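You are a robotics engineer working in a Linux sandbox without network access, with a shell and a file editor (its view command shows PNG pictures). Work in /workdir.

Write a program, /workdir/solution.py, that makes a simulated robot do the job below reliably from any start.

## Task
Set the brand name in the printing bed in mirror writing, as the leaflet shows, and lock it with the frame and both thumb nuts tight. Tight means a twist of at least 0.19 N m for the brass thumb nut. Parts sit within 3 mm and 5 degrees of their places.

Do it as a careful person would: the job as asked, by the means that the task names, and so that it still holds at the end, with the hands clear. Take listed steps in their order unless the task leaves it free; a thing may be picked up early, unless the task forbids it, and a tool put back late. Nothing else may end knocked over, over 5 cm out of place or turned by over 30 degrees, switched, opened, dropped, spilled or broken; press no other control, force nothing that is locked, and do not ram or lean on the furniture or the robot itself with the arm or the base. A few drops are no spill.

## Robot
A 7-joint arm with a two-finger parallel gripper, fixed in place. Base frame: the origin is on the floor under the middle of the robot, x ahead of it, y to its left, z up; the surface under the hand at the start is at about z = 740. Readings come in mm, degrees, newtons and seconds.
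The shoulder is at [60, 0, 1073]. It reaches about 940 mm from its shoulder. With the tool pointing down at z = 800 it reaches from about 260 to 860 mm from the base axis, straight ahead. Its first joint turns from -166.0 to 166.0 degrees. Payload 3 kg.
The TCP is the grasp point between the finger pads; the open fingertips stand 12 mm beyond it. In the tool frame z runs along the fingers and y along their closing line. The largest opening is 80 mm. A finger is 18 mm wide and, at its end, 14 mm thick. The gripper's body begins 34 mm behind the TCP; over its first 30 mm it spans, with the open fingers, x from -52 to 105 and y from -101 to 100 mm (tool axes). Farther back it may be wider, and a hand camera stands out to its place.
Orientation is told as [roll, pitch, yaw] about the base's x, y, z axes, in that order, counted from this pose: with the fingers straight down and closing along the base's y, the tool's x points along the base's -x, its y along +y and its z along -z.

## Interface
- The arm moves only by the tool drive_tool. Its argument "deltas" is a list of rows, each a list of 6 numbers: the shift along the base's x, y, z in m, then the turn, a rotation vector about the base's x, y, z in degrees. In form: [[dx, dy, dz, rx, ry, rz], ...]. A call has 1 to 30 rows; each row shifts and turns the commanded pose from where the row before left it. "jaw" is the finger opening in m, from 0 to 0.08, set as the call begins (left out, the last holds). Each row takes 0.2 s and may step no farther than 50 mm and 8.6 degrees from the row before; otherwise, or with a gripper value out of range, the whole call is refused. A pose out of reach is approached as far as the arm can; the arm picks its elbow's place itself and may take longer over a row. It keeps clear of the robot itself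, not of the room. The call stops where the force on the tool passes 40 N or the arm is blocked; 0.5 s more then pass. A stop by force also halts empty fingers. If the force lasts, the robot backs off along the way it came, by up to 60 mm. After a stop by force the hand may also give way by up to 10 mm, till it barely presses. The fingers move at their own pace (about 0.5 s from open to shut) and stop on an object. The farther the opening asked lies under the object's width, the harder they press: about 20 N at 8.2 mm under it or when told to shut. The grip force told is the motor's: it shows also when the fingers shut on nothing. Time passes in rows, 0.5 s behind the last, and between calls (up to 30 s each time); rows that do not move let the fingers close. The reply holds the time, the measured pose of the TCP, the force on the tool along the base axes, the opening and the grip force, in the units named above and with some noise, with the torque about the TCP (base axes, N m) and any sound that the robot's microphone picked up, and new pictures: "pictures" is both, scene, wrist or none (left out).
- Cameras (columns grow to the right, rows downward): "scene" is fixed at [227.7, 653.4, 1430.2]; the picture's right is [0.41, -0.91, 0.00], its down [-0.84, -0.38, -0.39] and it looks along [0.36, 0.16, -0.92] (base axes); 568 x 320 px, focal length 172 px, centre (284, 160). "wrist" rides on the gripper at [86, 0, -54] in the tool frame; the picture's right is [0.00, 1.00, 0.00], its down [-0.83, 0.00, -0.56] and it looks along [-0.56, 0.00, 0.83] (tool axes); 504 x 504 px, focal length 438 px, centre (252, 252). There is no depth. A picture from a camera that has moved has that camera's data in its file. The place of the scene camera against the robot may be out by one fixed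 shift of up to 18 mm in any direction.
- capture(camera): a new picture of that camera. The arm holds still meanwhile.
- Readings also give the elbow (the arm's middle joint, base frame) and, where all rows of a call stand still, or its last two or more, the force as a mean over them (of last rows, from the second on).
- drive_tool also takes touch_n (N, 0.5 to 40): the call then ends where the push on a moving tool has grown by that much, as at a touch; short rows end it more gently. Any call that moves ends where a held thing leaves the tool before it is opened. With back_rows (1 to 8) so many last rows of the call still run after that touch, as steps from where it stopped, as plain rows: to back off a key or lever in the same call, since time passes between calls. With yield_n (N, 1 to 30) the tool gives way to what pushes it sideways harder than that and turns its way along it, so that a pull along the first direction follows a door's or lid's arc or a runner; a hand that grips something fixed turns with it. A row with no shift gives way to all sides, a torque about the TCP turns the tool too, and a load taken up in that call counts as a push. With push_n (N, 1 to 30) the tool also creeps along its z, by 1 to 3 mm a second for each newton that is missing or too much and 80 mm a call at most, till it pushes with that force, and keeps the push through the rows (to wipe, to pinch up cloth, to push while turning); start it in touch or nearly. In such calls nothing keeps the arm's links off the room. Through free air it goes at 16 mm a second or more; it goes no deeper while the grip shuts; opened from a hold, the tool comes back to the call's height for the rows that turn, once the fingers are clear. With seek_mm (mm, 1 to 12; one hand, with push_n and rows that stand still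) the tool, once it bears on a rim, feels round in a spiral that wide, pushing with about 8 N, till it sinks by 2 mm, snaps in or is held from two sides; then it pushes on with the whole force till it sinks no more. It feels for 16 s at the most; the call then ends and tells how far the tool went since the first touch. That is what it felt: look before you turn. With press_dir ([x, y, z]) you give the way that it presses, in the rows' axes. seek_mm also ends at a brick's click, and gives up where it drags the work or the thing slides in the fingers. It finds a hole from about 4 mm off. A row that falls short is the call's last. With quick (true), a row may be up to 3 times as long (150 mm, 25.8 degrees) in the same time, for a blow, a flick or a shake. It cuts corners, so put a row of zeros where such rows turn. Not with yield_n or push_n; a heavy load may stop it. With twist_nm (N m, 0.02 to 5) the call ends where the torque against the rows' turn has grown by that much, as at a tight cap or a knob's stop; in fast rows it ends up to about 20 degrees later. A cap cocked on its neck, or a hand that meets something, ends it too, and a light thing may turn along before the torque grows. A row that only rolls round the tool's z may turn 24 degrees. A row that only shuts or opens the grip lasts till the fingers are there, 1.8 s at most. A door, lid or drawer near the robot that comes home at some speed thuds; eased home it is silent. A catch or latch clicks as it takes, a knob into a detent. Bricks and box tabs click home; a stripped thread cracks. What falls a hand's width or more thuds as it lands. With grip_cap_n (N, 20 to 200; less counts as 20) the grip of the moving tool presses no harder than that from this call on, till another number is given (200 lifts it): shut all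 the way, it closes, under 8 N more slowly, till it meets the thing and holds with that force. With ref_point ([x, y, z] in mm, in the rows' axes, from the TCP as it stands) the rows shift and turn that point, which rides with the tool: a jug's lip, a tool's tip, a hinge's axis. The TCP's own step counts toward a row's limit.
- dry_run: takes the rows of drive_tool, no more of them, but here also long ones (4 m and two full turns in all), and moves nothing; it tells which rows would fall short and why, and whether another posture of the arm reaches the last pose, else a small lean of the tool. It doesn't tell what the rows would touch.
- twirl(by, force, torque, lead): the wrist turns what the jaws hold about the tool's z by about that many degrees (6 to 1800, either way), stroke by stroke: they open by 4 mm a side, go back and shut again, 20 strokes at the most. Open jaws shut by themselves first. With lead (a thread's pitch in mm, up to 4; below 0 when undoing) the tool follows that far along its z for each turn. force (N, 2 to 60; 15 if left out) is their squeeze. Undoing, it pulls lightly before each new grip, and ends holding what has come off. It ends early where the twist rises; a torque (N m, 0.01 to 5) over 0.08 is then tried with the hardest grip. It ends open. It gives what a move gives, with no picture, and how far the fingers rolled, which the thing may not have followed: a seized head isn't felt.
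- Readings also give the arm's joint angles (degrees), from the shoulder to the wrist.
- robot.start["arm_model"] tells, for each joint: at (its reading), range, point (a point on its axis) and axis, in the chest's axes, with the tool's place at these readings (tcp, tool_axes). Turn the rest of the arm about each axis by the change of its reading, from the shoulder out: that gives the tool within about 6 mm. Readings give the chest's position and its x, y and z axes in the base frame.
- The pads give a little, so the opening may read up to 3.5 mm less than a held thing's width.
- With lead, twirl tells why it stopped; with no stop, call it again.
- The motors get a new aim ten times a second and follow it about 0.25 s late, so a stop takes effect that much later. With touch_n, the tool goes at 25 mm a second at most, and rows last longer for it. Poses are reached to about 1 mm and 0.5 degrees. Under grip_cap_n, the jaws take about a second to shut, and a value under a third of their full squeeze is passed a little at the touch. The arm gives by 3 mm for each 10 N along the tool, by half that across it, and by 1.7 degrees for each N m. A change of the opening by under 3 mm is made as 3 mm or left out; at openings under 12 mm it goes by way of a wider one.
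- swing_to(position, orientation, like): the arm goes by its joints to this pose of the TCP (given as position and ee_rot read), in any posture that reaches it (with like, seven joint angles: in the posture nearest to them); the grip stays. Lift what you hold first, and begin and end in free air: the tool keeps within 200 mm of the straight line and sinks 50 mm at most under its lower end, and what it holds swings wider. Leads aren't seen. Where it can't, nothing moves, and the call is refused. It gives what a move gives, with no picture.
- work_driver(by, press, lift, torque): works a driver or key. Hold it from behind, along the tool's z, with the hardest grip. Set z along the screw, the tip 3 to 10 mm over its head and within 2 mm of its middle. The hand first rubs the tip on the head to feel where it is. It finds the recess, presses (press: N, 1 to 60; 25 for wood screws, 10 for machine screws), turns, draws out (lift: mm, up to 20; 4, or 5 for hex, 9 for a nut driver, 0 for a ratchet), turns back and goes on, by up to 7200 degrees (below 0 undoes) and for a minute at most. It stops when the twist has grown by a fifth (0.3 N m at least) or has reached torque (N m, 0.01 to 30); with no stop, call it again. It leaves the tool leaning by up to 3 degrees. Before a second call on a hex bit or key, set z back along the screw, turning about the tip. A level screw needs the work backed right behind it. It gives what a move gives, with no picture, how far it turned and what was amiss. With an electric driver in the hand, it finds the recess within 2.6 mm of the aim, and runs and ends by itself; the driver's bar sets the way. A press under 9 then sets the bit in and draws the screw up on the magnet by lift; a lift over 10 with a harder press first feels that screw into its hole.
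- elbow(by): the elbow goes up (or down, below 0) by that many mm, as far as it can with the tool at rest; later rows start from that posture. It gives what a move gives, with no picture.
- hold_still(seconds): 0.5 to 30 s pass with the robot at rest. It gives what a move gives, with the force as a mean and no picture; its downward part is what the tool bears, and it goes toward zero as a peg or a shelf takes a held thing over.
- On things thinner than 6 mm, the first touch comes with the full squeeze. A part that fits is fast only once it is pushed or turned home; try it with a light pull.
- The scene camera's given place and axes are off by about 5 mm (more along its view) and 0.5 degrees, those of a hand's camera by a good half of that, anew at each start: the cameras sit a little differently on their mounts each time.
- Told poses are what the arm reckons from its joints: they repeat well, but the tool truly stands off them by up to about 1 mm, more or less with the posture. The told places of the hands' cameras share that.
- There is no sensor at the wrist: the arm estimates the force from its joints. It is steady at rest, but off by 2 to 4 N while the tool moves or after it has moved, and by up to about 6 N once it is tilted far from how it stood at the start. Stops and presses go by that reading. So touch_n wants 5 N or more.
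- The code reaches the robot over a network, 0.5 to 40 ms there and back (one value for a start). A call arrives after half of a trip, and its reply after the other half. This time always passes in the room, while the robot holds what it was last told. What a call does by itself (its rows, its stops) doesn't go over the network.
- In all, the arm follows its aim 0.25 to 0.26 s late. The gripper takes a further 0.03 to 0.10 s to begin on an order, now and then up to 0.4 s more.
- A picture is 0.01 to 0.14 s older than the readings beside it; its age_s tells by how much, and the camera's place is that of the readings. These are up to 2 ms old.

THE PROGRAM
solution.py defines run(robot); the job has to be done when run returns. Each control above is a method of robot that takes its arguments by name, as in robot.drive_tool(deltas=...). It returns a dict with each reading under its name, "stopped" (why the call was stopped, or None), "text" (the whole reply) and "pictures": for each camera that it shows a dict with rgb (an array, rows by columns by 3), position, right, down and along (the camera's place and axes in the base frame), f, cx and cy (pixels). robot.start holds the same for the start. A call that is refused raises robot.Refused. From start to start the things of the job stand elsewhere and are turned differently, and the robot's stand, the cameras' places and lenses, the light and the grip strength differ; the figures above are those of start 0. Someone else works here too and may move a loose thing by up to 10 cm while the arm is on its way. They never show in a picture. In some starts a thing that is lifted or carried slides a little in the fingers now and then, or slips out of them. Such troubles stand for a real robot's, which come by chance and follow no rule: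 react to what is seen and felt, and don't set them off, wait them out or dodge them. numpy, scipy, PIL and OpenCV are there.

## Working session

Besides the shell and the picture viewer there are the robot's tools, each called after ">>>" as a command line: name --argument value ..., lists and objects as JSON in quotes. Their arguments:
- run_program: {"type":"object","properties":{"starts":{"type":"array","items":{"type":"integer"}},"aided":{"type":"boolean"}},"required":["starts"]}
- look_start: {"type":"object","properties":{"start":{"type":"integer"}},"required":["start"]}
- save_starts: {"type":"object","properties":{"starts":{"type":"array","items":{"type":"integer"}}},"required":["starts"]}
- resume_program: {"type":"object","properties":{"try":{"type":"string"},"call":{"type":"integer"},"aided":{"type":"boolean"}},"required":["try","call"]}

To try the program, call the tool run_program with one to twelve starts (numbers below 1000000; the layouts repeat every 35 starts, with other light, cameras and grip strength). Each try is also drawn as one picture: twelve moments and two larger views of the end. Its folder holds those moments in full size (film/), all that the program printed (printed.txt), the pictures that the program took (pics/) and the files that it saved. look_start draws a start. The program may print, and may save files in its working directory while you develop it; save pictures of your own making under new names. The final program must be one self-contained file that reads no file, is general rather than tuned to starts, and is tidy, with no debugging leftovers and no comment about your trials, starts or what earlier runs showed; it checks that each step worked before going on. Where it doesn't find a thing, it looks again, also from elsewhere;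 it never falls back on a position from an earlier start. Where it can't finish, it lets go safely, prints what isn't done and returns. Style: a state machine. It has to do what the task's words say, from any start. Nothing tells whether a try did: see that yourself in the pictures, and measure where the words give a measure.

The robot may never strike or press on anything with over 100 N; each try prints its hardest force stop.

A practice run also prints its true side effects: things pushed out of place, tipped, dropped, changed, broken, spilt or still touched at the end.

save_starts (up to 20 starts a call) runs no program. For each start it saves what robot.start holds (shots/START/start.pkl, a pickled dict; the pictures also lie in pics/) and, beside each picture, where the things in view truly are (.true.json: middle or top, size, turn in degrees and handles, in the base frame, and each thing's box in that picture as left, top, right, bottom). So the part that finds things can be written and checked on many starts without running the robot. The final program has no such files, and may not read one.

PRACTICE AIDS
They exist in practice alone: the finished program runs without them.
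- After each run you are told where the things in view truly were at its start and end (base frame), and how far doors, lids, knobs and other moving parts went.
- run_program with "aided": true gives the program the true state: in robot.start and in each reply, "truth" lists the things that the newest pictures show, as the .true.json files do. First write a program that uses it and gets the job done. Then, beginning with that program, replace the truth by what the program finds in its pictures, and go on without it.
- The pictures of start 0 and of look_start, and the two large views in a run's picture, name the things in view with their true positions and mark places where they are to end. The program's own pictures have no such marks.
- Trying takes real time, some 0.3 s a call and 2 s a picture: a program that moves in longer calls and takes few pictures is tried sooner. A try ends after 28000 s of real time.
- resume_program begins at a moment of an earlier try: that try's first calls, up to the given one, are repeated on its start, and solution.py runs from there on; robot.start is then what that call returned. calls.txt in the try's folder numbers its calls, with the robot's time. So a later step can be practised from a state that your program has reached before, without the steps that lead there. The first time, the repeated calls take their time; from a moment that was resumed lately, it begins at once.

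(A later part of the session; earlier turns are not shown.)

```bash
cd /workdir && cat src/p1_shapes.py src/p2_vision.py
```

```text
"""Sets the brand name in the printing bed in mirror writing and locks it with frame and nuts.

Lengths are in mm, angles in degrees, and a pose is a 4 x 4 matrix in the base frame.

The hand frame lies in the TCP. Its z points from the fingers up to the wrist, its y along the
closing line and its x away from the wrist camera. The frame of a part lies in the middle of its
underside. The bed's y points away from its yellow strip, and a letter's y to the letter's head.
"""
import enum
import itertools
from collections import Counter, namedtuple

import cv2
import numpy as np
from numpy.linalg import inv, norm
from scipy.spatial.transform import Rotation


# ---------------------------------------------------------------------------------------------
# Geometry
# ---------------------------------------------------------------------------------------------

def pose(x=0.0, y=0.0, z=0.0, yaw=0.0, pitch=0.0, roll=0.0):
    matrix = np.eye(4)
    matrix[:3, :3] = Rotation.from_euler("xyz", [roll, pitch, yaw], degrees=True).as_matrix()
    matrix[:3, 3] = x, y, z
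    return matrix


def nudge(step):
    """The pose of a small shift (three numbers) and turn (three more)."""
    matrix = np.eye(4)
    matrix[:3, :3] = Rotation.from_rotvec(step[3:6], degrees=True).as_matrix()
    matrix[:3, 3] = step[:3]
    return matrix


def apply(matrix, points):
    return np.asarray(points, float) @ matrix[:3, :3].T + matrix[:3, 3]


def raised(matrix, by):
    return pose(z=by) @ matrix


def wrap(angle):
    return (angle + 180.0) % 360.0 - 180.0


def yaw_of(matrix):
    return np.degrees(np.arctan2(matrix[1, 0], matrix[0, 0]))


def tilt_of(matrix):
    return np.degrees(np.arccos(np.clip(matrix[2, 2], -1.0, 1.0)))


def turn_between(first, second):
    return Rotation.from_matrix(second[:3, :3] @ first[:3, :3].T).as_rotvec(degrees=True)


def step_between(first, second):
    """The nudge that takes the first pose to the second, in the first one's axes."""
    change = inv(first) @ second
    return np.r_[change[:3, 3], turn_between(np.eye(4), change)]


def apart(first, second):
    """The level distance between two poses."""
    return norm(first[:2, 3] - second[:2, 3])


def rectangle(half_x, half_y, x=0.0, y=0.0):
    return [(x - half_x, y - half_y), (x + half_x, y - half_y),
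            (x + half_x, y + half_y), (x - half_x, y + half_y)]


def arc(x, y, radius, first, last, count):
    angles = np.radians(np.linspace(first, last, count))
    return list(zip(x + radius * np.cos(angles), y + radius * np.sin(angles)))


def circle(radius, x=0.0, count=24):
    return arc(x, 0.0, radius, 0, 360, count + 1)[:-1]


def mirrored(right_half):
    return right_half + [(-x, y) for x, y in reversed(right_half) if x]


def box(half_x, half_y, bottom, top, x=0.0, y=0.0):
    return np.array([(x - half_x, y - half_y, bottom), (x + half_x, y + half_y, top)])


def corners(boxes):
    return np.array([corner for low_high in boxes for corner in itertools.product(*low_high.T)])


def hidden_by(boxes, points, eye):
    """Which points the boxes hide from the eye."""
    hidden = np.zeros(len(points), bool)
    rays = eye - points + 1e-9
    for low, high in boxes:
        ends = np.stack([low + 0.1 - points, high - 0.1 - points]) / rays
        enter, leave = ends.min(0).max(1), ends.max(0).min(1)
        hidden |= (enter < leave) & (leave > 0)
    return hidden


# ---------------------------------------------------------------------------------------------
# The parts of the kit
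# ---------------------------------------------------------------------------------------------

BRAND = "MARLICOT"              # in the leaflet's order, from the bed's +x end on
SYMMETRIC = "IO"                # these read the same when turned half round
WIDTH = dict(M=30.0, A=25.8, R=22.9, L=20.0, I=12.6, C=21.9, O=24.4, T=21.0)
FOOT_LENGTH, FOOT_TOP = 44.0, 10.5
BODY_LENGTH, BODY_TOP, GLYPH_TOP = 36.0, 29.2, 32.0

BED_LENGTH, BED_WIDTH, BED_UNDERSIDE, BED_TOP = 304.0, 72.0, 2.5, 22.0
POCKET_LENGTH, POCKET_WIDTH, POCKET_FLOOR = 182.4, 45.6, 12.0
STRIP_LENGTH, STRIP_WIDTH = 80.0, 6.0
STUD_X, STUD_TOP, THREAD_PITCH = 130.0, 38.0, 1.0

FRAME_LENGTH, FRAME_WIDTH, FRAME_THICKNESS = 292.0, 56.0, 5.0
WINDOW_LENGTH, WINDOW_WIDTH, HOLE_RADIUS = 184.4, 38.6, 3.7
FRAME_SEAT = POCKET_FLOOR + FOOT_TOP

NUT_RADIUS, NUT_BORE, NUT_COLLAR, NUT_HEIGHT = 12.5, 3.2, 3.4, 14.0
NUT_SEAT = FRAME_SEAT + FRAME_THICKNESS
NUT_START = STUD_TOP - 5.2      # a nut slips this far down its stud before the thread takes

LEAFLET_WIDTH, LEAFLET_LENGTH, LEAFLET_LEAN, LEAFLET_DEPTH = 420.0, 301.0, 30.0, 195.0

# The mirrored letters as seen from above; outlines run anticlockwise and holes clockwise.
GLYPHS = dict(
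    M=[mirrored([(0.85, -10.4), (8.5, 4.4), (8.5, -14), (13.05, -14), (13.05, 14), (8.25, 14),
                 (0, -1.9)])],
    A=[mirrored([(4.7, -8.3), (6.3, -14), (10.9, -14), (3.7, 14)]),
       [(0, 9.6), (3.55, -3.7), (-3.55, -3.7)]],
    R=[[(4.85, -14), (9.5, -14), (9.5, 14)] + arc(-0.9, 5.5, 8.55, 90, 250, 9)
       + [(-9.3, -14), (-4.3, -14), (1.4, -3.05), (4.85, -3.05)],
       [(4.85, 9.4), (4.85, 1.6)] + arc(-0.9, 5.5, 3.9, 270, 90, 7)],
    L=[[(-8, -14), (8, -14), (8, 14), (3.4, 14), (3.4, -9.4), (-8, -9.4)]],
    I=[rectangle(2.3, 14)],
    C=[arc(-0.15, -4.9, 9.05, -164, 0, 10) + arc(-0.15, 4.9, 9.05, 0, 164, 10)
       + arc(-0.15, 4.9, 4.4, 164, 0, 8) + arc(-0.15, -4.9, 4.4, 0, -164, 8)],
    O=[arc(0, 3.8, 10.2, 0, 180, 11) + arc(0, -3.8, 10.2, 180, 360, 11),
       arc(0, -3.8, 5.6, 360, 180, 9) + arc(0, 3.8, 5.6, 180, 0, 9)],
    T=[mirrored([(2.3, -14), (2.3, 9.4), (8.5, 9.4), (8.5, 14)])],
)

# The step in colour that is met on crossing an edge outward.
ANY = np.zeros(3)
BRIGHTER = np.array([1.0, 1.0, 1.0]) / np.sqrt(3)
LESS_RED = np.array([-1.0, 2.0, -1.0]) / np.sqrt(6)
LESS_YELLOW = np.array([-1.0, -1.0, 2.0]) / np.sqrt(6)
LESS_WARM = np.array([-1.0, 0.0, 1.0]) / np.sqrt(2)


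class Prism:
    """An upright prism, told by the edges that a camera sees of it.

    The colour steps are those of its top edge where the wall under it is hidden (rim) or seen
    (crease), of the lower edge of a seen wall (base) and of its upright outline (side). An edge
    with the step None is not used.
    """

    def __init__(self, outline, bottom, top, spacing, rim=None, crease=None, base=None, side=None):
        self.outline = np.array(outline, float)
        self.bottom, self.top, self.spacing = bottom, top, spacing
        self.rim, self.crease, self.base, self.side = rim, crease, base, side
        runs = np.roll(self.outline, -1, 0) - self.outline
        lengths = norm(runs, axis=1)
        self.normals = np.c_[runs[:, 1], -runs[:, 0]] / lengths[:, None]
        counts = np.maximum(1, (lengths / spacing).astype(int))
        self.wall = np.repeat(np.arange(len(runs)), counts)
        shares = np.concatenate([(np.arange(count) + 0.5) / count for count in counts])
        self.points = self.outline[self.wall] + runs[self.wall] * shares[:, None]

    def edges(self, eye):
        """Rows of point, direction and colour step; outward is to the direction's right."""
        offset = ((eye[:2] - self.outline) * self.normals).sum(1)
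        normals = self.normals[self.wall]
        directions = np.c_[-normals[:, 1], normals[:, 0], np.zeros(len(normals))]
        seen = offset[self.wall] > 0
        reach = norm(np.c_[self.points, np.full(len(seen), self.top)] - eye, axis=1)
        plain = offset[self.wall] * (self.top - self.bottom) / reach ** 2 > 0.006
        rows = [np.empty((0, 9))]
        for step, chosen, z in ((self.rim, ~seen, self.top), (self.crease, plain, self.top),
                                (self.base, seen if self.crease is None else plain, self.bottom)):
            if step is not None:
                rows.append(np.c_[self.points, np.full(len(seen), z), directions,
                                  np.tile(step, (len(seen), 1))][chosen])
        if self.side is not None:
            heights = np.arange(self.bottom + 1.0, self.top - 0.5, self.spacing)
            for corner, before, after in zip(self.outline, np.roll(offset, 1) > 0, offset > 0):
                if before != after:
                    rows.append([[*corner, z, 0, 0, 1 if before else -1, *self.side]
                                 for z in heights])
        return np.vstack(rows)


class Shape:
    """Prisms that give a thing's edges, and boxes that give its bulk."""

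    def __init__(self, prisms, boxes, screens=()):
        self.prisms, self.boxes, self.screens = prisms, boxes, screens

    def edges(self, eye):
        rows = np.vstack([prism.edges(eye) for prism in self.prisms])
        return rows[~hidden_by(self.screens, rows[:, :3], eye)]

    def behind(self, screens):
        """The same shape with further boxes that may hide its edges."""
        return Shape(self.prisms, self.boxes, [*self.screens, *screens])


def glyph_prisms(letter):
    return [Prism(loop, BODY_TOP, GLYPH_TOP, 0.7, rim=LESS_RED, base=LESS_RED)
            for loop in GLYPHS[letter]]


def block_shape(letter):
    half = WIDTH[letter] / 2
    wood = dict(spacing=1.0, rim=LESS_WARM, side=LESS_WARM)
    foot, body = box(half, FOOT_LENGTH / 2, 0, FOOT_TOP), box(half, BODY_LENGTH / 2, 0, BODY_TOP)
    return Shape([Prism(rectangle(half, FOOT_LENGTH / 2), 0, FOOT_TOP, base=LESS_WARM, **wood),
                  Prism(rectangle(half, BODY_LENGTH / 2), FOOT_TOP, BODY_TOP, **wood),
                  *glyph_prisms(letter)],
                 [foot, box(half, BODY_LENGTH / 2, 0, GLYPH_TOP)], [foot, body])


def bed_shape():
    half_x, half_y = BED_LENGTH / 2, BED_WIDTH / 2
    pocket = rectangle(POCKET_LENGTH / 2, POCKET_WIDTH / 2)[::-1]
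    strip = rectangle(STRIP_LENGTH / 2, STRIP_WIDTH / 2, y=STRIP_WIDTH / 2 - half_y)
    rail = (BED_WIDTH - POCKET_WIDTH) / 4
    end = (BED_LENGTH - POCKET_LENGTH) / 4
    walls = [box(half_x, rail, 0, BED_TOP, y=side * (half_y - rail)) for side in (-1, 1)]
    walls += [box(end, half_y, 0, BED_TOP, x=side * (half_x - end)) for side in (-1, 1)]
    studs = [box(4, 4, 0, STUD_TOP, x=side * STUD_X) for side in (-1, 1)]
    return Shape([Prism(rectangle(half_x, half_y), BED_UNDERSIDE, BED_TOP, 2.5,
                        rim=BRIGHTER, crease=-BRIGHTER),
                  Prism(pocket, POCKET_FLOOR, BED_TOP, 2.5, crease=-BRIGHTER, base=BRIGHTER),
                  Prism(strip, BED_TOP, BED_TOP, 1.5, rim=LESS_YELLOW, base=LESS_YELLOW)],
                 [box(half_x, half_y, 0, BED_TOP), *studs], walls)


def frame_shape():
    half_x, half_y = FRAME_LENGTH / 2, FRAME_WIDTH / 2
    window = rectangle(WINDOW_LENGTH / 2, WINDOW_WIDTH / 2)[::-1]
    holes = [circle(HOLE_RADIUS, side * STUD_X, 16)[::-1] for side in (-1, 1)]
    return Shape([Prism(loop, 0, FRAME_THICKNESS, 2.0, rim=ANY, crease=ANY, base=ANY)
                  for loop in (rectangle(half_x, half_y), window)]
                 + [Prism(loop, 0, FRAME_THICKNESS, 0.7, rim=-BRIGHTER) for loop in holes],
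                 [box(half_x, half_y, 0, FRAME_THICKNESS)])


def leaflet_shape():
    """The printed sheet, in a frame whose y runs up the sheet from its lower edge."""
    sheet = rectangle(LEAFLET_WIDTH / 2, LEAFLET_LENGTH / 2, y=LEAFLET_LENGTH / 2)
    return Shape([Prism(sheet, 0, 0, 5.0, rim=-BRIGHTER, base=-BRIGHTER)],
                 [box(LEAFLET_WIDTH / 2, LEAFLET_LENGTH / 2, -3, 0, y=LEAFLET_LENGTH / 2)])


NUTS = ("first nut", "second nut")
BED, LEAFLET = bed_shape(), leaflet_shape()
NUT = Shape([Prism(circle(NUT_RADIUS, count=36), NUT_COLLAR, NUT_HEIGHT, 1.0,
                   rim=LESS_YELLOW, crease=ANY, base=LESS_YELLOW),
             Prism(circle(NUT_BORE, count=16)[::-1], 0, NUT_HEIGHT - 0.5, 0.5,
                   rim=-BRIGHTER, crease=-BRIGHTER)],
            [box(NUT_RADIUS, NUT_RADIUS, 0, NUT_HEIGHT)])
SHAPES = {**{letter: block_shape(letter) for letter in BRAND}, "frame": frame_shape(),
          **{nut: NUT for nut in NUTS}}
FACES = {letter: Shape(glyph_prisms(letter), []) for letter in BRAND}


# ---------------------------------------------------------------------------------------------
# Pictures and fitting shapes to them
# ---------------------------------------------------------------------------------------------

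FINGER_TIP, FINGER_HALF_WIDTH, FINGER_THICKNESS = 12.0, 9.0, 14.0

Fit = namedtuple("Fit", "pose matched shown")   # shares of the edges: matched, and in view


def hand_pose(reading):
    return pose(*reading["position"], *reading["ee_rot"][::-1])


def finger_boxes(opening, margin=0.0):
    """Each finger as its slim end and two steps of its thicker root."""
    steps = ((FINGER_THICKNESS, -FINGER_TIP, 8.0), (20.0, 8.0, 20.0), (27.0, 20.0, 34.0))
    return [box(FINGER_HALF_WIDTH + margin, thickness / 2 + margin, bottom, top,
                y=side * (opening + thickness) / 2)
            for side in (-1, 1) for thickness, bottom, top in steps]


class Camera:
    """The wrist camera; its mount is its pose in the hand frame."""

    def __init__(self, reading):
        picture = reading["pictures"]["wrist"]
        eye = np.eye(4)
        axes = np.array([picture["right"], picture["down"], picture["along"]], float).T
        eye[:3, :3] = Rotation.from_matrix(axes).as_matrix()
        eye[:3, 3] = picture["position"]
        self.told_mount = self.mount = inv(hand_pose(reading)) @ eye
        self.focal = picture["f"]
        self.centre = np.array([picture["cx"], picture["cy"]]) - 0.5

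    def project(self, points):
        return self.focal * points[..., :2] / np.maximum(points[..., 2:], 1.0) + self.centre


class View:
    """A wrist picture with the hand's pose, and which of its pixels the hand leaves open."""

    def __init__(self, reading, camera, held_corners=None):
        self.camera = camera
        self.hand = hand_pose(reading)
        self.rgb = cv2.GaussianBlur(reading["pictures"]["wrist"]["rgb"].astype(np.float32),
                                    (0, 0), 0.7)
        self.whole = np.zeros(self.rgb.shape[:2], np.uint8)
        self.whole[3:-3, 3:-3] = 1
        self.open = self.whole.copy()
        for finger in finger_boxes(reading["grip_width"], margin=2.0):
            self.cover(self.open, corners([finger + [[0, 0, -2], [0, 0, 0]]]))
        if held_corners is not None:
            self.cover(self.open, held_corners)

    def cover(self, mask, points_in_hand):
        pixels = self.camera.project(apply(inv(self.camera.mount), points_in_hand))
        cv2.fillConvexPoly(mask, cv2.convexHull(np.round(pixels).astype(np.int32)), 0)

    @property
    def eye(self):
        return self.hand @ self.camera.mount

    def project(self, points):
        return self.camera.project(apply(inv(self.eye), points))

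    def cast(self, pixels, z):
        """Where the rays of these pixels meet the level z."""
        flat = (np.asarray(pixels, float) - self.camera.centre) / self.camera.focal
        rays = np.concatenate([flat, np.ones_like(flat[..., :1])], -1) @ self.eye[:3, :3].T
        return self.eye[:3, 3] + rays * (z - self.eye[2, 3]) / np.minimum(rays[..., 2:], -0.05)

    def shows(self, points):
        return sample(self.open, self.project(points), cv2.INTER_NEAREST) > 0


def sample(image, pixels, how=cv2.INTER_LINEAR):
    """The image's values at these pixels; zero outside of it."""
    flat = np.asarray(pixels, np.float32).reshape(-1, 2)
    padded = np.zeros((len(flat) // 1024 + 1, 1024, 2), np.float32)
    padded.reshape(-1, 2)[:len(flat)] = np.clip(flat, -10, 10000)
    values = cv2.remap(image, padded, None, how).reshape(-1, *image.shape[2:])
    return values[:len(flat)].reshape(np.shape(pixels)[:-1] + image.shape[2:])


def projected_edges(view, shape, in_camera, mask):
    """The shape's edges that are in view: points, pixels, outward normals and colour steps."""
    rows = shape.edges(inv(in_camera)[:3, 3])
    pixels = view.camera.project(apply(in_camera, rows[:, :3]))
    ahead = view.camera.project(apply(in_camera, rows[:, :3] + 0.1 * rows[:, 3:6])) - pixels
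    normals = np.c_[-ahead[:, 1], ahead[:, 0]] / (norm(ahead, axis=1)[:, None] + 1e-9)
    shown = sample(mask, pixels, cv2.INTER_NEAREST) > 0
    return (rows[shown, :3], pixels[shown], normals[shown], rows[shown, 6:],
            shown.sum() / max(len(rows), 1))


def edge_strengths(view, pixels, normals, steps, offsets):
    """How plainly the picture shows each edge's colour step at these offsets along its normal."""
    along = np.c_[-normals[:, 1], normals[:, 0]]
    line = pixels[:, None] + offsets[None, :, None] * normals[:, None]
    change = sum(side * sample(view.rgb, line + (0.6 * side * normals + k * along)[:, None])
                 for side in (-1, 1) for k in (-1.2, 0, 1.2)) / 3.6
    return np.where(steps.any(1)[:, None], (change * steps[:, None]).sum(-1), norm(change, axis=-1))


def match_edges(view, shape, in_camera, radius, mask):
    """Seeks each edge point within the radius: points, found pixels, normals, and the counts."""
    points, pixels, normals, steps, shown = projected_edges(view, shape, in_camera, mask)
    offsets = np.arange(-radius - 0.5, radius + 0.75, 0.5)
    strength = edge_strengths(view, pixels, normals, steps, offsets)
    before, here, after = strength[:, :-2], strength[:, 1:-1], strength[:, 2:]
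    merit = np.where((here >= before) & (here > after) & (here > 2.5), np.sqrt(np.abs(here)), 0)
    best = np.argmax(merit * np.exp(-(offsets[1:-1] / radius) ** 2), 1)
    each = np.arange(len(best)), best
    found = merit[each] > 0
    bend = np.minimum(before[each] - 2 * here[each] + after[each], -1e-6)
    offset = offsets[1:-1][best] + 0.25 * (before[each] - after[each]) / bend
    targets = pixels + normals * offset[:, None]
    return points[found], targets[found], normals[found], len(points), shown


def align(views, shape, placing, spread, radii, held=False, start=None):
    """Adjusts the numbers that placing(numbers, view) turns into the shape's pose in the camera.

    spread is how far each number may be expected from zero. Gives the numbers, the share of the
    edges in view that the pictures bear out, and the largest share of edges in any view.
    """
    spread = np.asarray(spread, float)
    numbers = np.zeros(len(spread)) if start is None else np.array(start, float)
    free = np.flatnonzero(spread)

    def misses(values):
        return np.concatenate([
            ((view.camera.project(apply(placing(values, view), points)) - targets) * normals).sum(1)
            for view, (points, targets, normals, _, _) in zip(views, matches)])

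    for radius in radii:
        matches = [match_edges(view, shape, placing(numbers, view), radius,
                               view.whole if held else view.open) for view in views]
        miss = misses(numbers)
        slopes = np.array([(misses(numbers + 0.01 * unit) - miss) / 0.01
                           for unit in np.eye(len(spread))[free]]).T
        step = np.zeros(len(free))
        for scale in (radius / 2, radius / 3, radius / 4, radius / 5, radius / 5):
            weights = 0.3 / (1 + ((miss + slopes @ step) / scale) ** 2)
            step = -np.linalg.solve(
                slopes.T @ (slopes * weights[:, None]) + np.diag(spread[free] ** -2),
                slopes.T @ (weights * miss) + numbers[free] / spread[free] ** 2)
        numbers[free] += step
    sought = sum(match[3] for match in matches)
    matched = (np.abs(misses(numbers)) < 1.0).sum() / max(sought, 1)
    return numbers, matched, max(match[4] for match in matches)


def fit(views, shape, guess, spread, radii=(8, 5, 3, 2, 2)):
    """Refines a thing's pose; spread is the doubt about its shift and turn, in its own axes."""
    numbers, matched, shown = align(
        views, shape, lambda step, view: inv(view.eye) @ guess @ nudge(step), spread, radii)
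    return Fit(guess @ nudge(numbers), matched, shown)


def fit_held(view, shape, guess, spread):
    """Refines the pose of a held thing; the pose and the spread are in the hand frame."""
    numbers, matched, shown = align(
        [view], shape, lambda step, _: inv(view.camera.mount) @ nudge(step) @ guess, spread,
        (16, 10, 6, 4, 2, 2), held=True)
    return Fit(nudge(numbers) @ guess, matched, shown)


def calibrate(views, bed, height_spread):
    """Refines the camera's mount together with the bed's pose, from views of several sides."""
    camera = views[0].camera
    start = np.r_[np.zeros(6), step_between(camera.told_mount, camera.mount)]

    def placing(numbers, view):
        return inv(view.hand @ camera.told_mount @ nudge(numbers[6:])) @ bed @ nudge(numbers[:6])

    spread = (6, 6, height_spread, 0, 0, 2, 3, 3, 5, 0.3, 0.3, 0.3)
    numbers, matched, shown = align(views, BED, placing, spread, (12, 8, 5, 3, 2, 2), start=start)
    camera.mount = camera.told_mount @ nudge(numbers[6:])
    return Fit(bed @ nudge(numbers[:6]), matched, shown)


def edge_score(views, shape, guess, slack):
    """How well the pictures show the shape's edges within slack pixels of a rough pose."""
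    scores = [[0.0] * 20]
    for view in views:
        _, pixels, normals, steps, _ = projected_edges(view, shape, inv(view.eye) @ guess, view.open)
        strength = edge_strengths(view, pixels, normals, steps, np.arange(-slack, slack + 0.5))
        scores.append(np.clip(strength.max(1) / 10.0, 0, 1))
    return np.concatenate(scores).mean()


def blobs(mask, least):
    """The pixels of each connected patch of the mask that has at least so many."""
    count, labels, stats, _ = cv2.connectedComponentsWithStats(mask.astype(np.uint8))
    return [np.argwhere(labels == k)[:, ::-1] for k in range(1, count) if stats[k, 4] >= least]


def whole_blobs(mask, view, least):
    """Those blobs that are cut off neither by the picture's border nor by the hand."""
    inner = cv2.erode(view.open, np.ones((3, 3)))
    return [pixels for pixels in blobs(mask & (view.open > 0), least)
            if inner[pixels[:, 1], pixels[:, 0]].all()]
```

```bash
cd /workdir && cat src/p3_find.py src/p4_arm.py
```

```text
# ---------------------------------------------------------------------------------------------
# Finding things
# ---------------------------------------------------------------------------------------------

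def find_bed(view, table, shape):
    """The bed, found by its yellow strip, or None."""
    red, green, blue = view.rgb.transpose(2, 0, 1)
    yellow = (green - blue > 0.35 * green + 15) & (green > 0.75 * red) & (green < 1.15 * red)
    fits = []
    for pixels in blobs(yellow & (view.open > 0), 60):
        points = view.cast(pixels, table + BED_TOP)[:, :2].astype(np.float32)
        (x, y), sides, angle = cv2.minAreaRect(points)
        if abs(max(sides) - STRIP_LENGTH) > 15 or min(sides) > 25:
            continue
        for turn in (0, 180):
            strip = pose(x, y, table, angle + turn + (90 if sides[0] < sides[1] else 0))
            guess = strip @ pose(y=BED_WIDTH / 2 + min(sides) / 2 - STRIP_WIDTH)
            fits.append(fit([view], shape, guess, (8, 8, 4, 0, 0, 3), (12, 8, 5, 3, 2, 2)))
    fits = [found for found in fits if found.matched > 0.6 and found.shown > 0.5]
    return max(fits, key=lambda found: found.matched).pose if fits else None


def find_leaflet(view, bed):
    """The leaflet's sheet, which leans back somewhere behind the bed, or None."""
    def sheet(x, y, yaw):
        return bed @ pose(x, y, 4.0, yaw, roll=90.0 - LEAFLET_LEAN)

    def score(place):
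        return edge_score([view], LEAFLET, sheet(*place), 4)

    rows = sorted(itertools.product([0], range(150, 360, 7), range(-20, 21, 2)), key=score)
    places = sorted(((x, y, yaw) for _, y, yaw in rows[-6:] for x in range(-180, 181, 8)),
                    key=lambda place: score((place[0], place[1] + place[0] * np.tan(
                        np.radians(place[2])), place[2])))
    fits = [fit([view], LEAFLET, sheet(x, y + x * np.tan(np.radians(yaw)), yaw),
                (10, 3, 10, 0.5, 3, 2), (10, 6, 4, 2, 2)) for x, y, yaw in places[-5:]]
    best = max(fits, key=lambda found: found.matched)
    return best.pose if best.matched > 0.55 else None


PATCH = np.stack(np.meshgrid(*[np.arange(-22.0, 23.0)] * 2), -1)


def unit_pattern(patch):
    pattern = cv2.GaussianBlur(patch.astype(np.float32), (0, 0), 1.0).ravel()
    return (pattern - pattern.mean()) / (norm(pattern - pattern.mean()) + 1e-9)


def glyph_templates():
    """Each letter at each turn, about its centroid: (letter, yaw, centroid) and the patterns."""
    keys, patterns = [], []
    for letter, loops in GLYPHS.items():
        drawing = np.zeros((400, 400), np.uint8)
        cv2.fillPoly(drawing, [np.int32(np.array(loop) * 10 + 200) for loop in loops], 1)
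        centroid = np.argwhere(drawing).mean(0)[::-1] / 10 - 20
        for yaw in range(0, 180 if letter in SYMMETRIC else 360, 6):
            points = PATCH @ pose(yaw=yaw)[:2, :2] + centroid
            keys.append((letter, yaw, centroid))
            patterns.append(unit_pattern(sample(drawing, points * 10 + 200)))
    return keys, np.array(patterns)


GLYPH_KEYS, GLYPH_PATTERNS = glyph_templates()


def find_blocks(view, table):
    """The upright letter blocks in the view, as (letter, fit)."""
    red = view.rgb @ np.float32([1, -2, 1]) > 0.2 * view.rgb.sum(-1) + 5
    face = (BODY_TOP + GLYPH_TOP) / 2
    found = []
    for pixels in whole_blobs(red, view, 50):
        points = view.cast(pixels, table + face)
        if not 22 < max(cv2.minAreaRect(points[:, :2].astype(np.float32))[1]) < 45:
            continue
        alone = np.zeros(red.shape, np.float32)
        alone[pixels[:, 1], pixels[:, 0]] = 1
        middle = points.mean(0)
        patch = sample(alone, view.project(middle + np.dstack([PATCH, 0 * PATCH[..., 0]])))
        likeness = GLYPH_PATTERNS @ unit_pattern(patch)
        if likeness.max() > 0.7:
            letter, yaw, centroid = GLYPH_KEYS[np.argmax(likeness)]
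            guess = pose(*middle[:2], table, yaw) @ pose(*-centroid)
            found.append((letter, fit([view], SHAPES[letter], guess, (3, 3, 0.3, 0, 0, 5),
                                      (5, 3, 2, 2))))
    return [(letter, best) for letter, best in found if best.matched > 0.5 and best.shown > 0.7]


def dark_holes(view, z):
    """Small dark spots on a plain ground at about this level, as (point, colour of the ground)."""
    middle = view.cast(view.camera.centre, z)
    steps = np.arange(-320.0, 321.0)
    points = middle + np.dstack([*np.meshgrid(steps, steps), np.zeros((len(steps),) * 2)])
    pixels = view.project(points).astype(np.float32)
    level = cv2.remap(view.rgb, pixels, None, cv2.INTER_LINEAR)
    radius = norm(PATCH[12:-12, 12:-12], axis=-1)
    core, ring = radius < 2.5, (radius > 6) & (radius < 9.5)
    grey = level.mean(-1)
    depth = 1 - (cv2.filter2D(grey, -1, core / core.sum()) + 8) / (
        cv2.erode(grey, ring.astype(np.uint8)) + 8)
    ground = cv2.filter2D(level, -1, ring / ring.sum())
    peaks = (depth > 0.15) & (depth == cv2.dilate(depth, np.ones((13, 13))))
    return [(point, colour) for point, colour in zip(points[peaks], ground[peaks])
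            if view.shows(point)]


def brassy(colour):
    red, green, blue = colour
    return green - blue > 0.08 * green + 10 and green > 0.6 * red


def find_nuts(view, z):
    """The nuts that lie flat on this level."""
    fits = [fit([view], NUT, pose(*point[:2], z), (3, 3, 0.3, 0, 0, 0), (5, 3, 2, 2))
            for point, colour in dark_holes(view, z + NUT_HEIGHT - 1) if brassy(colour)]
    return [found for found in fits if found.matched > 0.6 and found.shown > 0.7]


def find_frame(views, table):
    """The frame, found by its two holes; it may lie flat, askew or on something."""
    level = table + 15
    holes = []
    for point, _ in itertools.chain(*(dark_holes(view, level) for view in views)):
        if all(norm(point - other) > 4 for other in holes):
            holes.append(point)
    guesses = []
    for first, second in itertools.combinations(holes, 2):
        if abs(norm(second - first) - 2 * STUD_X) < 15:
            yaw = np.degrees(np.arctan2(*(second - first)[1::-1]))
            guesses += [pose(*(first + second) / 2, yaw, 0, roll) @ pose(z=-FRAME_THICKNESS)
                        for roll in (-30, -15, 0, 15, 30)]
    guesses.sort(key=lambda guess: -edge_score(views, SHAPES["frame"], guess, 5))
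    fits = [fit(views, SHAPES["frame"], guess, (8, 8, 10, 12, 4, 3), (10, 8, 6, 4, 3, 2, 2))
            for guess in guesses[:5]]
    return max(fits, key=lambda found: found.matched, default=None)


def clutter_votes(view, known):
    """How much each pixel speaks for an unknown thing; known holds (shape, pose) of the others."""
    told = view.open.copy()
    for shape, place in known:
        for part in shape.boxes:
            view.cover(told, apply(inv(view.hand) @ place, corners([part + [[-5], [5]]])))
    votes = np.float32(-0.7) * (view.open > told)
    if told.mean() > 0.25:
        shade = np.log(view.rgb + 10)
        shade -= np.median(shade[told > 0], axis=0)
        light = shade.mean(-1)
        plain = (norm(shade - light[..., None], axis=-1) < 0.15) & (light > -0.8)
        votes[plain & (told > 0)] = -100
        for pixels in whole_blobs(~plain & (told > 0), view, 20):
            votes[pixels[:, 1], pixels[:, 0]] = 1
    return votes


# ---------------------------------------------------------------------------------------------
# The arm
# ---------------------------------------------------------------------------------------------

class Arm:
    """Drives the hand through poses, and keeps track of the pose that was commanded last."""

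    ROWS_PER_CALL = 30

    def __init__(self, robot):
        self.robot = robot
        self.reading = robot.start
        self.aim = self.hand
        model = robot.start["arm_model"]
        joints, tcp = np.array(model["point"]), np.array(model["tcp"])
        self.shoulder = joints[1] + robot.start["chest position"]
        self.span = norm(joints[3] - joints[1]) + norm(joints[5] - joints[3])
        self.tool_length = abs((tcp - joints[5]) @ model["axis"][6])
        self.wrist_offset = np.sqrt(norm(tcp - joints[5]) ** 2 - self.tool_length ** 2)
        self.roll_middle, self.roll_range = np.mean(model["range"][6]), np.ptp(model["range"][6])

    @property
    def hand(self):
        return hand_pose(self.reading)

    @property
    def opening(self):
        return self.reading["grip_width"]

    def bearing(self, point):
        return np.degrees(np.arctan2(point[1] - self.shoulder[1], point[0] - self.shoulder[0]))

    def spare_reach(self, hand):
        """How much farther the arm could stretch at this pose."""
        x, y, z = apply(inv(hand), self.shoulder)
        return self.span - np.hypot(np.hypot(x, y) - self.wrist_offset, z - self.tool_length)

    def spare_roll(self, hand):
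        """How much farther the last joint could turn at this pose, with the elbow up."""
        x, y, _ = -apply(inv(hand), self.shoulder)
        return self.roll_range / 2 - abs(wrap(np.degrees(np.arctan2(y, x)) - self.roll_middle))

    def reaches(self, hand, spare_reach=3.0, spare_roll=12.0):
        return self.spare_reach(hand) > spare_reach and self.spare_roll(hand) > spare_roll

    def line(self, start, goal, step=40.0, turn_step=7.5):
        """Poses from start to goal, turning the way round that the last joint allows."""
        yaws, leans = [], []
        for end in (start, goal):
            middle = self.bearing(end[:3, 3]) - self.roll_middle
            yaws.append(middle + wrap(yaw_of(end) - middle))
            leans.append(pose(yaw=-yaws[-1]) @ end)
        shift, turn, lean = goal[:3, 3] - start[:3, 3], yaws[1] - yaws[0], turn_between(*leans)
        count = int(max(norm(shift) / step, np.hypot(turn, norm(lean)) / turn_step)) + 1
        poses = []
        for share in np.arange(1, count + 1) / count:
            here = pose(yaw=yaws[0] + share * turn) @ nudge([0, 0, 0, *(share * lean)]) @ leans[0]
            here[:3, 3] = start[:3, 3] + share * shift
            poses.append(here)
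        return poses

    def follow(self, poses, picture=False, **options):
        """Drives through the poses; gives whether the hand got to the last one unstopped."""
        poses = list(poses)
        if picture:
            poses += poses[-1:]
        while poses:
            batch, poses = poses[:self.ROWS_PER_CALL], poses[self.ROWS_PER_CALL:]
            way = [self.aim] + batch
            rows = [[*((second[:3, 3] - first[:3, 3]) / 1000), *turn_between(first, second)]
                    for first, second in zip(way, batch)]
            if picture and not poses:
                options["pictures"] = "wrist"
            self.reading = self.robot.drive_tool(deltas=np.array(rows).tolist(), **options)
            miss = step_between(batch[-1], self.hand)
            if self.reading["stopped"] or norm(miss[:3]) > 4.0 or norm(miss[3:]) > 2.5:
                self.aim = self.hand
                return False
            self.aim = batch[-1]
        # The joints stick a little, so the aim is reckoned halfway to where the hand is.
        self.aim = self.aim @ nudge(miss / 2)
        return True

    def move(self, goal, step=40.0, **options):
        return self.follow(self.line(self.aim, goal, step), **options)

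    def settle(self, goal, point):
        """Corrects the hand's pose until this point of the hand frame is level with its goal."""
        for _ in range(8):
            self.move(goal)
            if (norm((apply(self.hand, point) - apply(goal, point))[:2]) < 0.3
                    and abs(turn_between(self.hand, goal)[2]) < 0.3):
                break

    def feel(self, goal, force=7.0):
        """Moves slowly toward the goal; gives whether something was touched on the way."""
        return not self.move(goal, step=4.0, touch_n=force)

    def jiggle(self, sway, force):
        """Presses down lightly while the hand sways by this much in x, y and yaw."""
        turns = np.radians(np.arange(0, 721, 45))
        middle = self.aim
        self.follow([middle @ pose(sway[0] * np.sin(turn / 2), sway[1] * np.sin(turn), 0,
                                   sway[2] * np.sin(1.5 * turn)) for turn in turns], push_n=force)
        self.aim = raised(middle, self.hand[2, 3] - middle[2, 3])

    def set_jaw(self, opening, **options):
        self.follow([self.aim], jaw=opening / 1000, **options)

    def twirl(self, **options):
        """Turns what the fingers hold, stroke by stroke; gives whether that came to a stop."""
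        self.reading = self.robot.twirl(**options)
        self.aim, stopped = self.hand, self.reading["stopped"]
        wound = self.reading["joint angles"][6] - self.roll_middle
        if abs(wound) > 90 and self.reading["grip_force"] < 5:
            self.follow([self.aim @ pose(yaw=np.sign(wound) * turn) for turn in range(8, 81, 8)])
        return stopped

    def twist(self, start, step=3.0, count=8):
        """The mean torque against the hand as it turns clockwise from this pose in steps."""
        torques = []
        for turn in step * np.arange(1, count + 1):
            self.follow([start @ pose(yaw=-turn)])
            torques.append(self.reading["moment"][2])
        return np.mean(torques[1:])
```

```bash
cd /workdir && cat src/p5_scene.py
```

```text
# ---------------------------------------------------------------------------------------------
# What stands on the table, and room for the hand
# ---------------------------------------------------------------------------------------------

HAND_BOXES = [box(46, 101, 34, 100, x=6), box(34, 24, 34, 100, x=-74),
              box(52, 52, 100, 160), box(75, 75, 160, 290)]


def filled(boxes, spacing=(5.0, 5.0, 10.0)):
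    """A grid of points through each of the boxes."""
    grids = [np.meshgrid(*(np.linspace(a, b, int(np.ceil((b - a) / step)) + 1)
                           for a, b, step in zip(low, high, spacing))) for low, high in boxes]
    return np.vstack([np.stack(grid, -1).reshape(-1, 3) for grid in grids])


def gap(boxes, place, points, enough=30.0):
    """The least distance from the points to the boxes at this pose, up to what is enough."""
    local = apply(inv(place), points)
    local = local[((local > np.min(boxes, (0, 1)) - enough)
                   & (local < np.max(boxes, (0, 1)) + enough)).all(1)]
    return min(norm(np.maximum(np.maximum(low - local, local - high), 0), axis=1).min(initial=enough)
               for low, high in boxes)


def lowest(boxes, place):
    return apply(place, corners(boxes))[:, 2].min()


class Scene:
    """The poses of the known things, and the space that other things may take up."""

    LEVELS = np.arange(4.0, 125.0, 10.0)

    def __init__(self, table):
        self.table = table
        self.bed = self.leaflet = None
        self.loose = {}             # parts, in the base frame
        self.seated = {}            # parts, in the bed's frame
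        self.area = np.empty((0, 2))    # points that are known to be on the table
        self.cells = self.votes = None
        self.clutter = np.empty((0, 3))

    def things(self, without=None):
        things = [(BED, self.bed), (LEAFLET, self.leaflet)]
        things += [(SHAPES[name], place) for name, place in self.loose.items() if name != without]
        things += [(SHAPES[name], self.bed @ place) for name, place in self.seated.items()]
        return [(shape, place) for shape, place in things if place is not None]

    def among_seated(self, shape, place=np.eye(4), without=None):
        """The shape, at this pose in the bed's frame, with the seated parts hiding some of it."""
        return shape.behind([np.sort(apply(inv(place) @ seat, part), axis=0)
                             for name, seat in self.seated.items() if name != without
                             for part in SHAPES[name].boxes])

    def known_points(self, without=None):
        return np.vstack([np.empty((0, 3))] + [apply(place, filled(shape.boxes))
                                               for shape, place in self.things(without)])

    def carve(self, view):
        """Narrows down the space of the unknown things by one more view."""
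        if self.cells is None:
            steps = np.arange(-700.0, 701.0, 5.0)
            grid = np.meshgrid(steps, self.LEVELS, steps, indexing="xy")
            self.cells = self.bed[:3, 3] + np.stack([grid[0], grid[2], grid[1]], -1)
            self.votes = np.zeros(self.cells.shape[:-1])
        feet = np.vstack([apply(place, corners(shape.boxes)) for shape, place in self.things()])
        self.area = np.vstack([self.area, feet[feet[:, 2] < self.table + 10, :2]])
        votes = clutter_votes(view, self.things())
        self.votes += [sample(votes, view.project(level), cv2.INTER_NEAREST) for level in self.cells]
        taken = self.votes > 1.2
        for under, over in zip(taken, taken[1:]):
            over &= cv2.dilate(under.astype(np.uint8), np.ones((3, 3))) > 0
        self.clutter = self.cells[taken]

    def room(self, hand, points):
        """The room that the hand's body has at this pose."""
        return min(gap(HAND_BOXES, hand, points), lowest(HAND_BOXES, hand) - self.table)


# ---------------------------------------------------------------------------------------------
# Planning grasps and ways
# ---------------------------------------------------------------------------------------------

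# The hand's pose in the part's frame, the width gripped, how much deeper the fingers should get
# if they can, and whether the part can be set into the bed with this grasp.
Grasp = namedtuple("Grasp", "hand width sink sets")

JAW_PLAY = 12.0                 # how much wider than a part the fingers open
CARRY_HEIGHT = 52.0             # over the table: above any loose part and the letters in the bed
HOVER = 70.0

# For each part: the height in the bed's frame where it may first catch, the height where the
# hand can let go of it, and how far it is swayed in x, y and yaw to get it down.
ENTRIES = {**dict.fromkeys(BRAND, (BED_TOP, POCKET_FLOOR, (0.3, 1.2, 1.0))),
           "frame": (POCKET_FLOOR + GLYPH_TOP, FRAME_SEAT + 4, (1.0, 1.2, 0.6)),
           **dict.fromkeys(NUTS, (STUD_TOP + 1, NUT_START, (1.5, 1.5, 0.0)))}


def grasps_of(name):
    """The grasps of a part, each with its cost."""
    def tips_at(z, pitch):
        """The TCP's height that puts the lowest corner of the pitched fingers at z."""
        return z - lowest(finger_boxes(0), pose(pitch=pitch))

    pitches = (0, -10, 10, -20, 20, -30, 30, -38, 38, 45)
    if name in BRAND:
        aside = max(0.0, FINGER_HALF_WIDTH + 2.5 - WIDTH[name] / 2)
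        for flip, yaw in itertools.product((0, 180) if name in SYMMETRIC else (0,), (180, 0)):
            hand = pose(yaw=flip) @ pose(-aside, 0, 27, yaw)
            yield Grasp(hand, BODY_LENGTH, 0, True), 0 if yaw else 4
        for yaw, pitch, z in itertools.product(range(0, 360, 90), pitches, (27, 32)):
            width, cost = (WIDTH[name], 23) if yaw % 180 else (BODY_LENGTH, 20)
            yield Grasp(pose(0, 0, z, yaw, pitch), width, 0, False), cost + abs(pitch) / 4 + z - 27
    elif name in NUTS:
        for yaw, pitch in itertools.product(range(0, 360, 20), pitches):
            hand = pose(0, 0, tips_at(2, pitch), yaw, pitch)
            yield Grasp(hand, 2 * NUT_RADIUS, 0, not pitch), 20 + abs(pitch) / 4 if pitch else 0
    else:
        for yaw, x in itertools.product((0, 180), (-16, -28, 0, 14)):
            hand = pose(yaw=yaw) @ pose(x, 0, tips_at(1, 0))
            yield Grasp(hand, FRAME_WIDTH, 4, True), abs(x + 16) / 5
        plate = (FRAME_LENGTH - WINDOW_LENGTH) / 2
        for yaw, side, pitch in itertools.product((90, 270), (-1, 1), (*pitches, -45)):
            tips = pose(side * (FRAME_LENGTH - plate) / 2, 0, 1, yaw, pitch)
            hand = tips @ pose(z=FINGER_TIP + FINGER_HALF_WIDTH * abs(np.tan(np.radians(pitch))))
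            yield Grasp(hand, plate, 7, False), 20 + abs(pitch) / 4


def seats_of(name):
    """The poses in the bed's frame that a part may end in."""
    if name in BRAND:
        index = BRAND.index(name)
        spare = POCKET_LENGTH - sum(WIDTH.values())
        x = (POCKET_LENGTH / 2 - sum(WIDTH[letter] for letter in BRAND[:index]) - WIDTH[name] / 2
             - spare * (0.2 + 0.075 * index))
        return [pose(x, 0, POCKET_FLOOR, yaw) for yaw in ((0, 180) if name in SYMMETRIC else (0,))]
    if name in NUTS:
        x = STUD_X if name == NUTS[0] else -STUD_X
        return [pose(x, 0, NUT_SEAT, yaw) for yaw in range(0, 360, 20)]
    return [pose(0, 0, FRAME_SEAT, yaw) for yaw in (0, 180)]


class Planner:
    def __init__(self, arm, scene):
        self.arm, self.scene = arm, scene

    def seat_for(self, name, held):
        """The seat that the part can be set into, held like this, or None; best mid-range."""
        if name in NUTS and (norm(held[:2, 3]) > 2.0 or tilt_of(held) > 3.0):
            return None
        seats = [seat for seat in seats_of(name)
                 if self.arm.reaches(self.scene.bed @ seat @ inv(held), spare_roll=20)]
        return max(seats, default=None,
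                   key=lambda seat: self.arm.spare_roll(self.scene.bed @ seat @ inv(held)))

    def ranked_grasps(self, name, place, setting_only=False):
        """The grasps that reach the part at this pose, as (cost, grasp), the best first."""
        known, ranked = self.scene.known_points(without=name), []
        for grasp, cost in sorted(grasps_of(name), key=lambda each: each[1]):
            hand = place @ grasp.hand
            fingers = finger_boxes(grasp.width + JAW_PLAY)
            if (ranked and cost > min(ranked)[0] + 8 or setting_only and not grasp.sets
                    or not self.arm.reaches(hand) or lowest(fingers, hand) < self.scene.table - 1.5
                    or grasp.sets and self.seat_for(name, inv(grasp.hand)) is None):
                continue
            for points, weight in ((known, 1.0), (self.scene.clutter, 0.4)):
                tight_body = max(0.0, 1 - self.scene.room(hand, points) / 10)
                tight_fingers = max(0.0, 1 - gap(fingers, hand, points) / 4)
                cost += weight * (200 * tight_body ** 2 + 50 * tight_fingers ** 2)
            cost += tilt_of(hand) / 4 + max(0.0, 15 - self.arm.spare_reach(hand)) / 2
            cost += norm(turn_between(self.arm.aim, hand)) / 100
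            ranked.append((cost, len(ranked), grasp))
        return [(cost, grasp) for cost, _, grasp in sorted(ranked) if cost < 150]

    def free_place(self, name, held, opening):
        """A clear place among the other things, where the held part can be taken afresh."""
        scene = self.scene
        points = np.vstack([scene.known_points(without=name), scene.clutter])
        area = cv2.convexHull(scene.area.astype(np.float32))
        now = self.arm.aim @ held
        places = [scene.bed @ pose(x, y, 0, yaw) for x in range(-400, 401, 20)
                  for y in range(-240, 241, 20) for yaw in range(0, 360, 30)]
        places.sort(key=lambda place: apart(place, now) + 0.5 * norm(turn_between(now, place)))
        boxes = SHAPES[name].boxes
        for place in places:
            hand = place @ inv(held)
            outline = apply(place, np.clip(corners(boxes), -50, 50))[:, :2]
            if (self.arm.reaches(hand, 10) and self.arm.reaches(raised(place, 25), 30, -90)
                    and all(cv2.pointPolygonTest(area, point, False) >= 0 for point in outline)
                    and gap(boxes, place, points) > 15 and scene.room(hand, points) > 10
                    and gap(finger_boxes(opening), hand, points) > 8
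                    and any(cost < 10 for cost, _ in self.ranked_grasps(name, place, True)[:1])):
                return place
        return None

    def way(self, goal, opening, load):
        """Poses up, across at the least clear height, and down; load is (shape, pose in hand)."""
        arm, scene = self.arm, self.scene
        points = np.vstack([scene.known_points(), scene.clutter])
        fingers = finger_boxes(opening)

        def clear(hand):
            bulks = [(fingers, hand)] + [(shape.boxes, hand @ held) for shape, held in load]
            return (arm.spare_reach(hand) > 2 and scene.room(hand, points) > 12
                    and all(lowest(*bulk) > scene.table + CARRY_HEIGHT - 3
                            and gap(*bulk, points) > 5 for bulk in bulks))

        def drawn_in(hand, by):
            return nudge([*(-by * pose(yaw=arm.bearing(hand[:3, 3]))[:3, 0]), 0, 0, 0]) @ hand

        for lift, inward in sorted(itertools.product(range(0, 300, 15), (0, 60, 130)),
                                   key=lambda each: each[0] + each[1] / 2):
            height = min(arm.aim[2, 3], goal[2, 3]) + lift
            first, last = (raised(end, max(0.0, height - end[2, 3])) for end in (arm.aim, goal))
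            stops = [first, drawn_in(first, inward), drawn_in(last, inward), last]
            across = [hand for leg in zip(stops, stops[1:]) for hand in arm.line(*leg, 20, 7.5)]
            if all(clear(hand) for hand in across):
                stops = [arm.aim, *stops, goal]
                return [hand for leg in zip(stops, stops[1:]) for hand in arm.line(*leg)]
        return None
```

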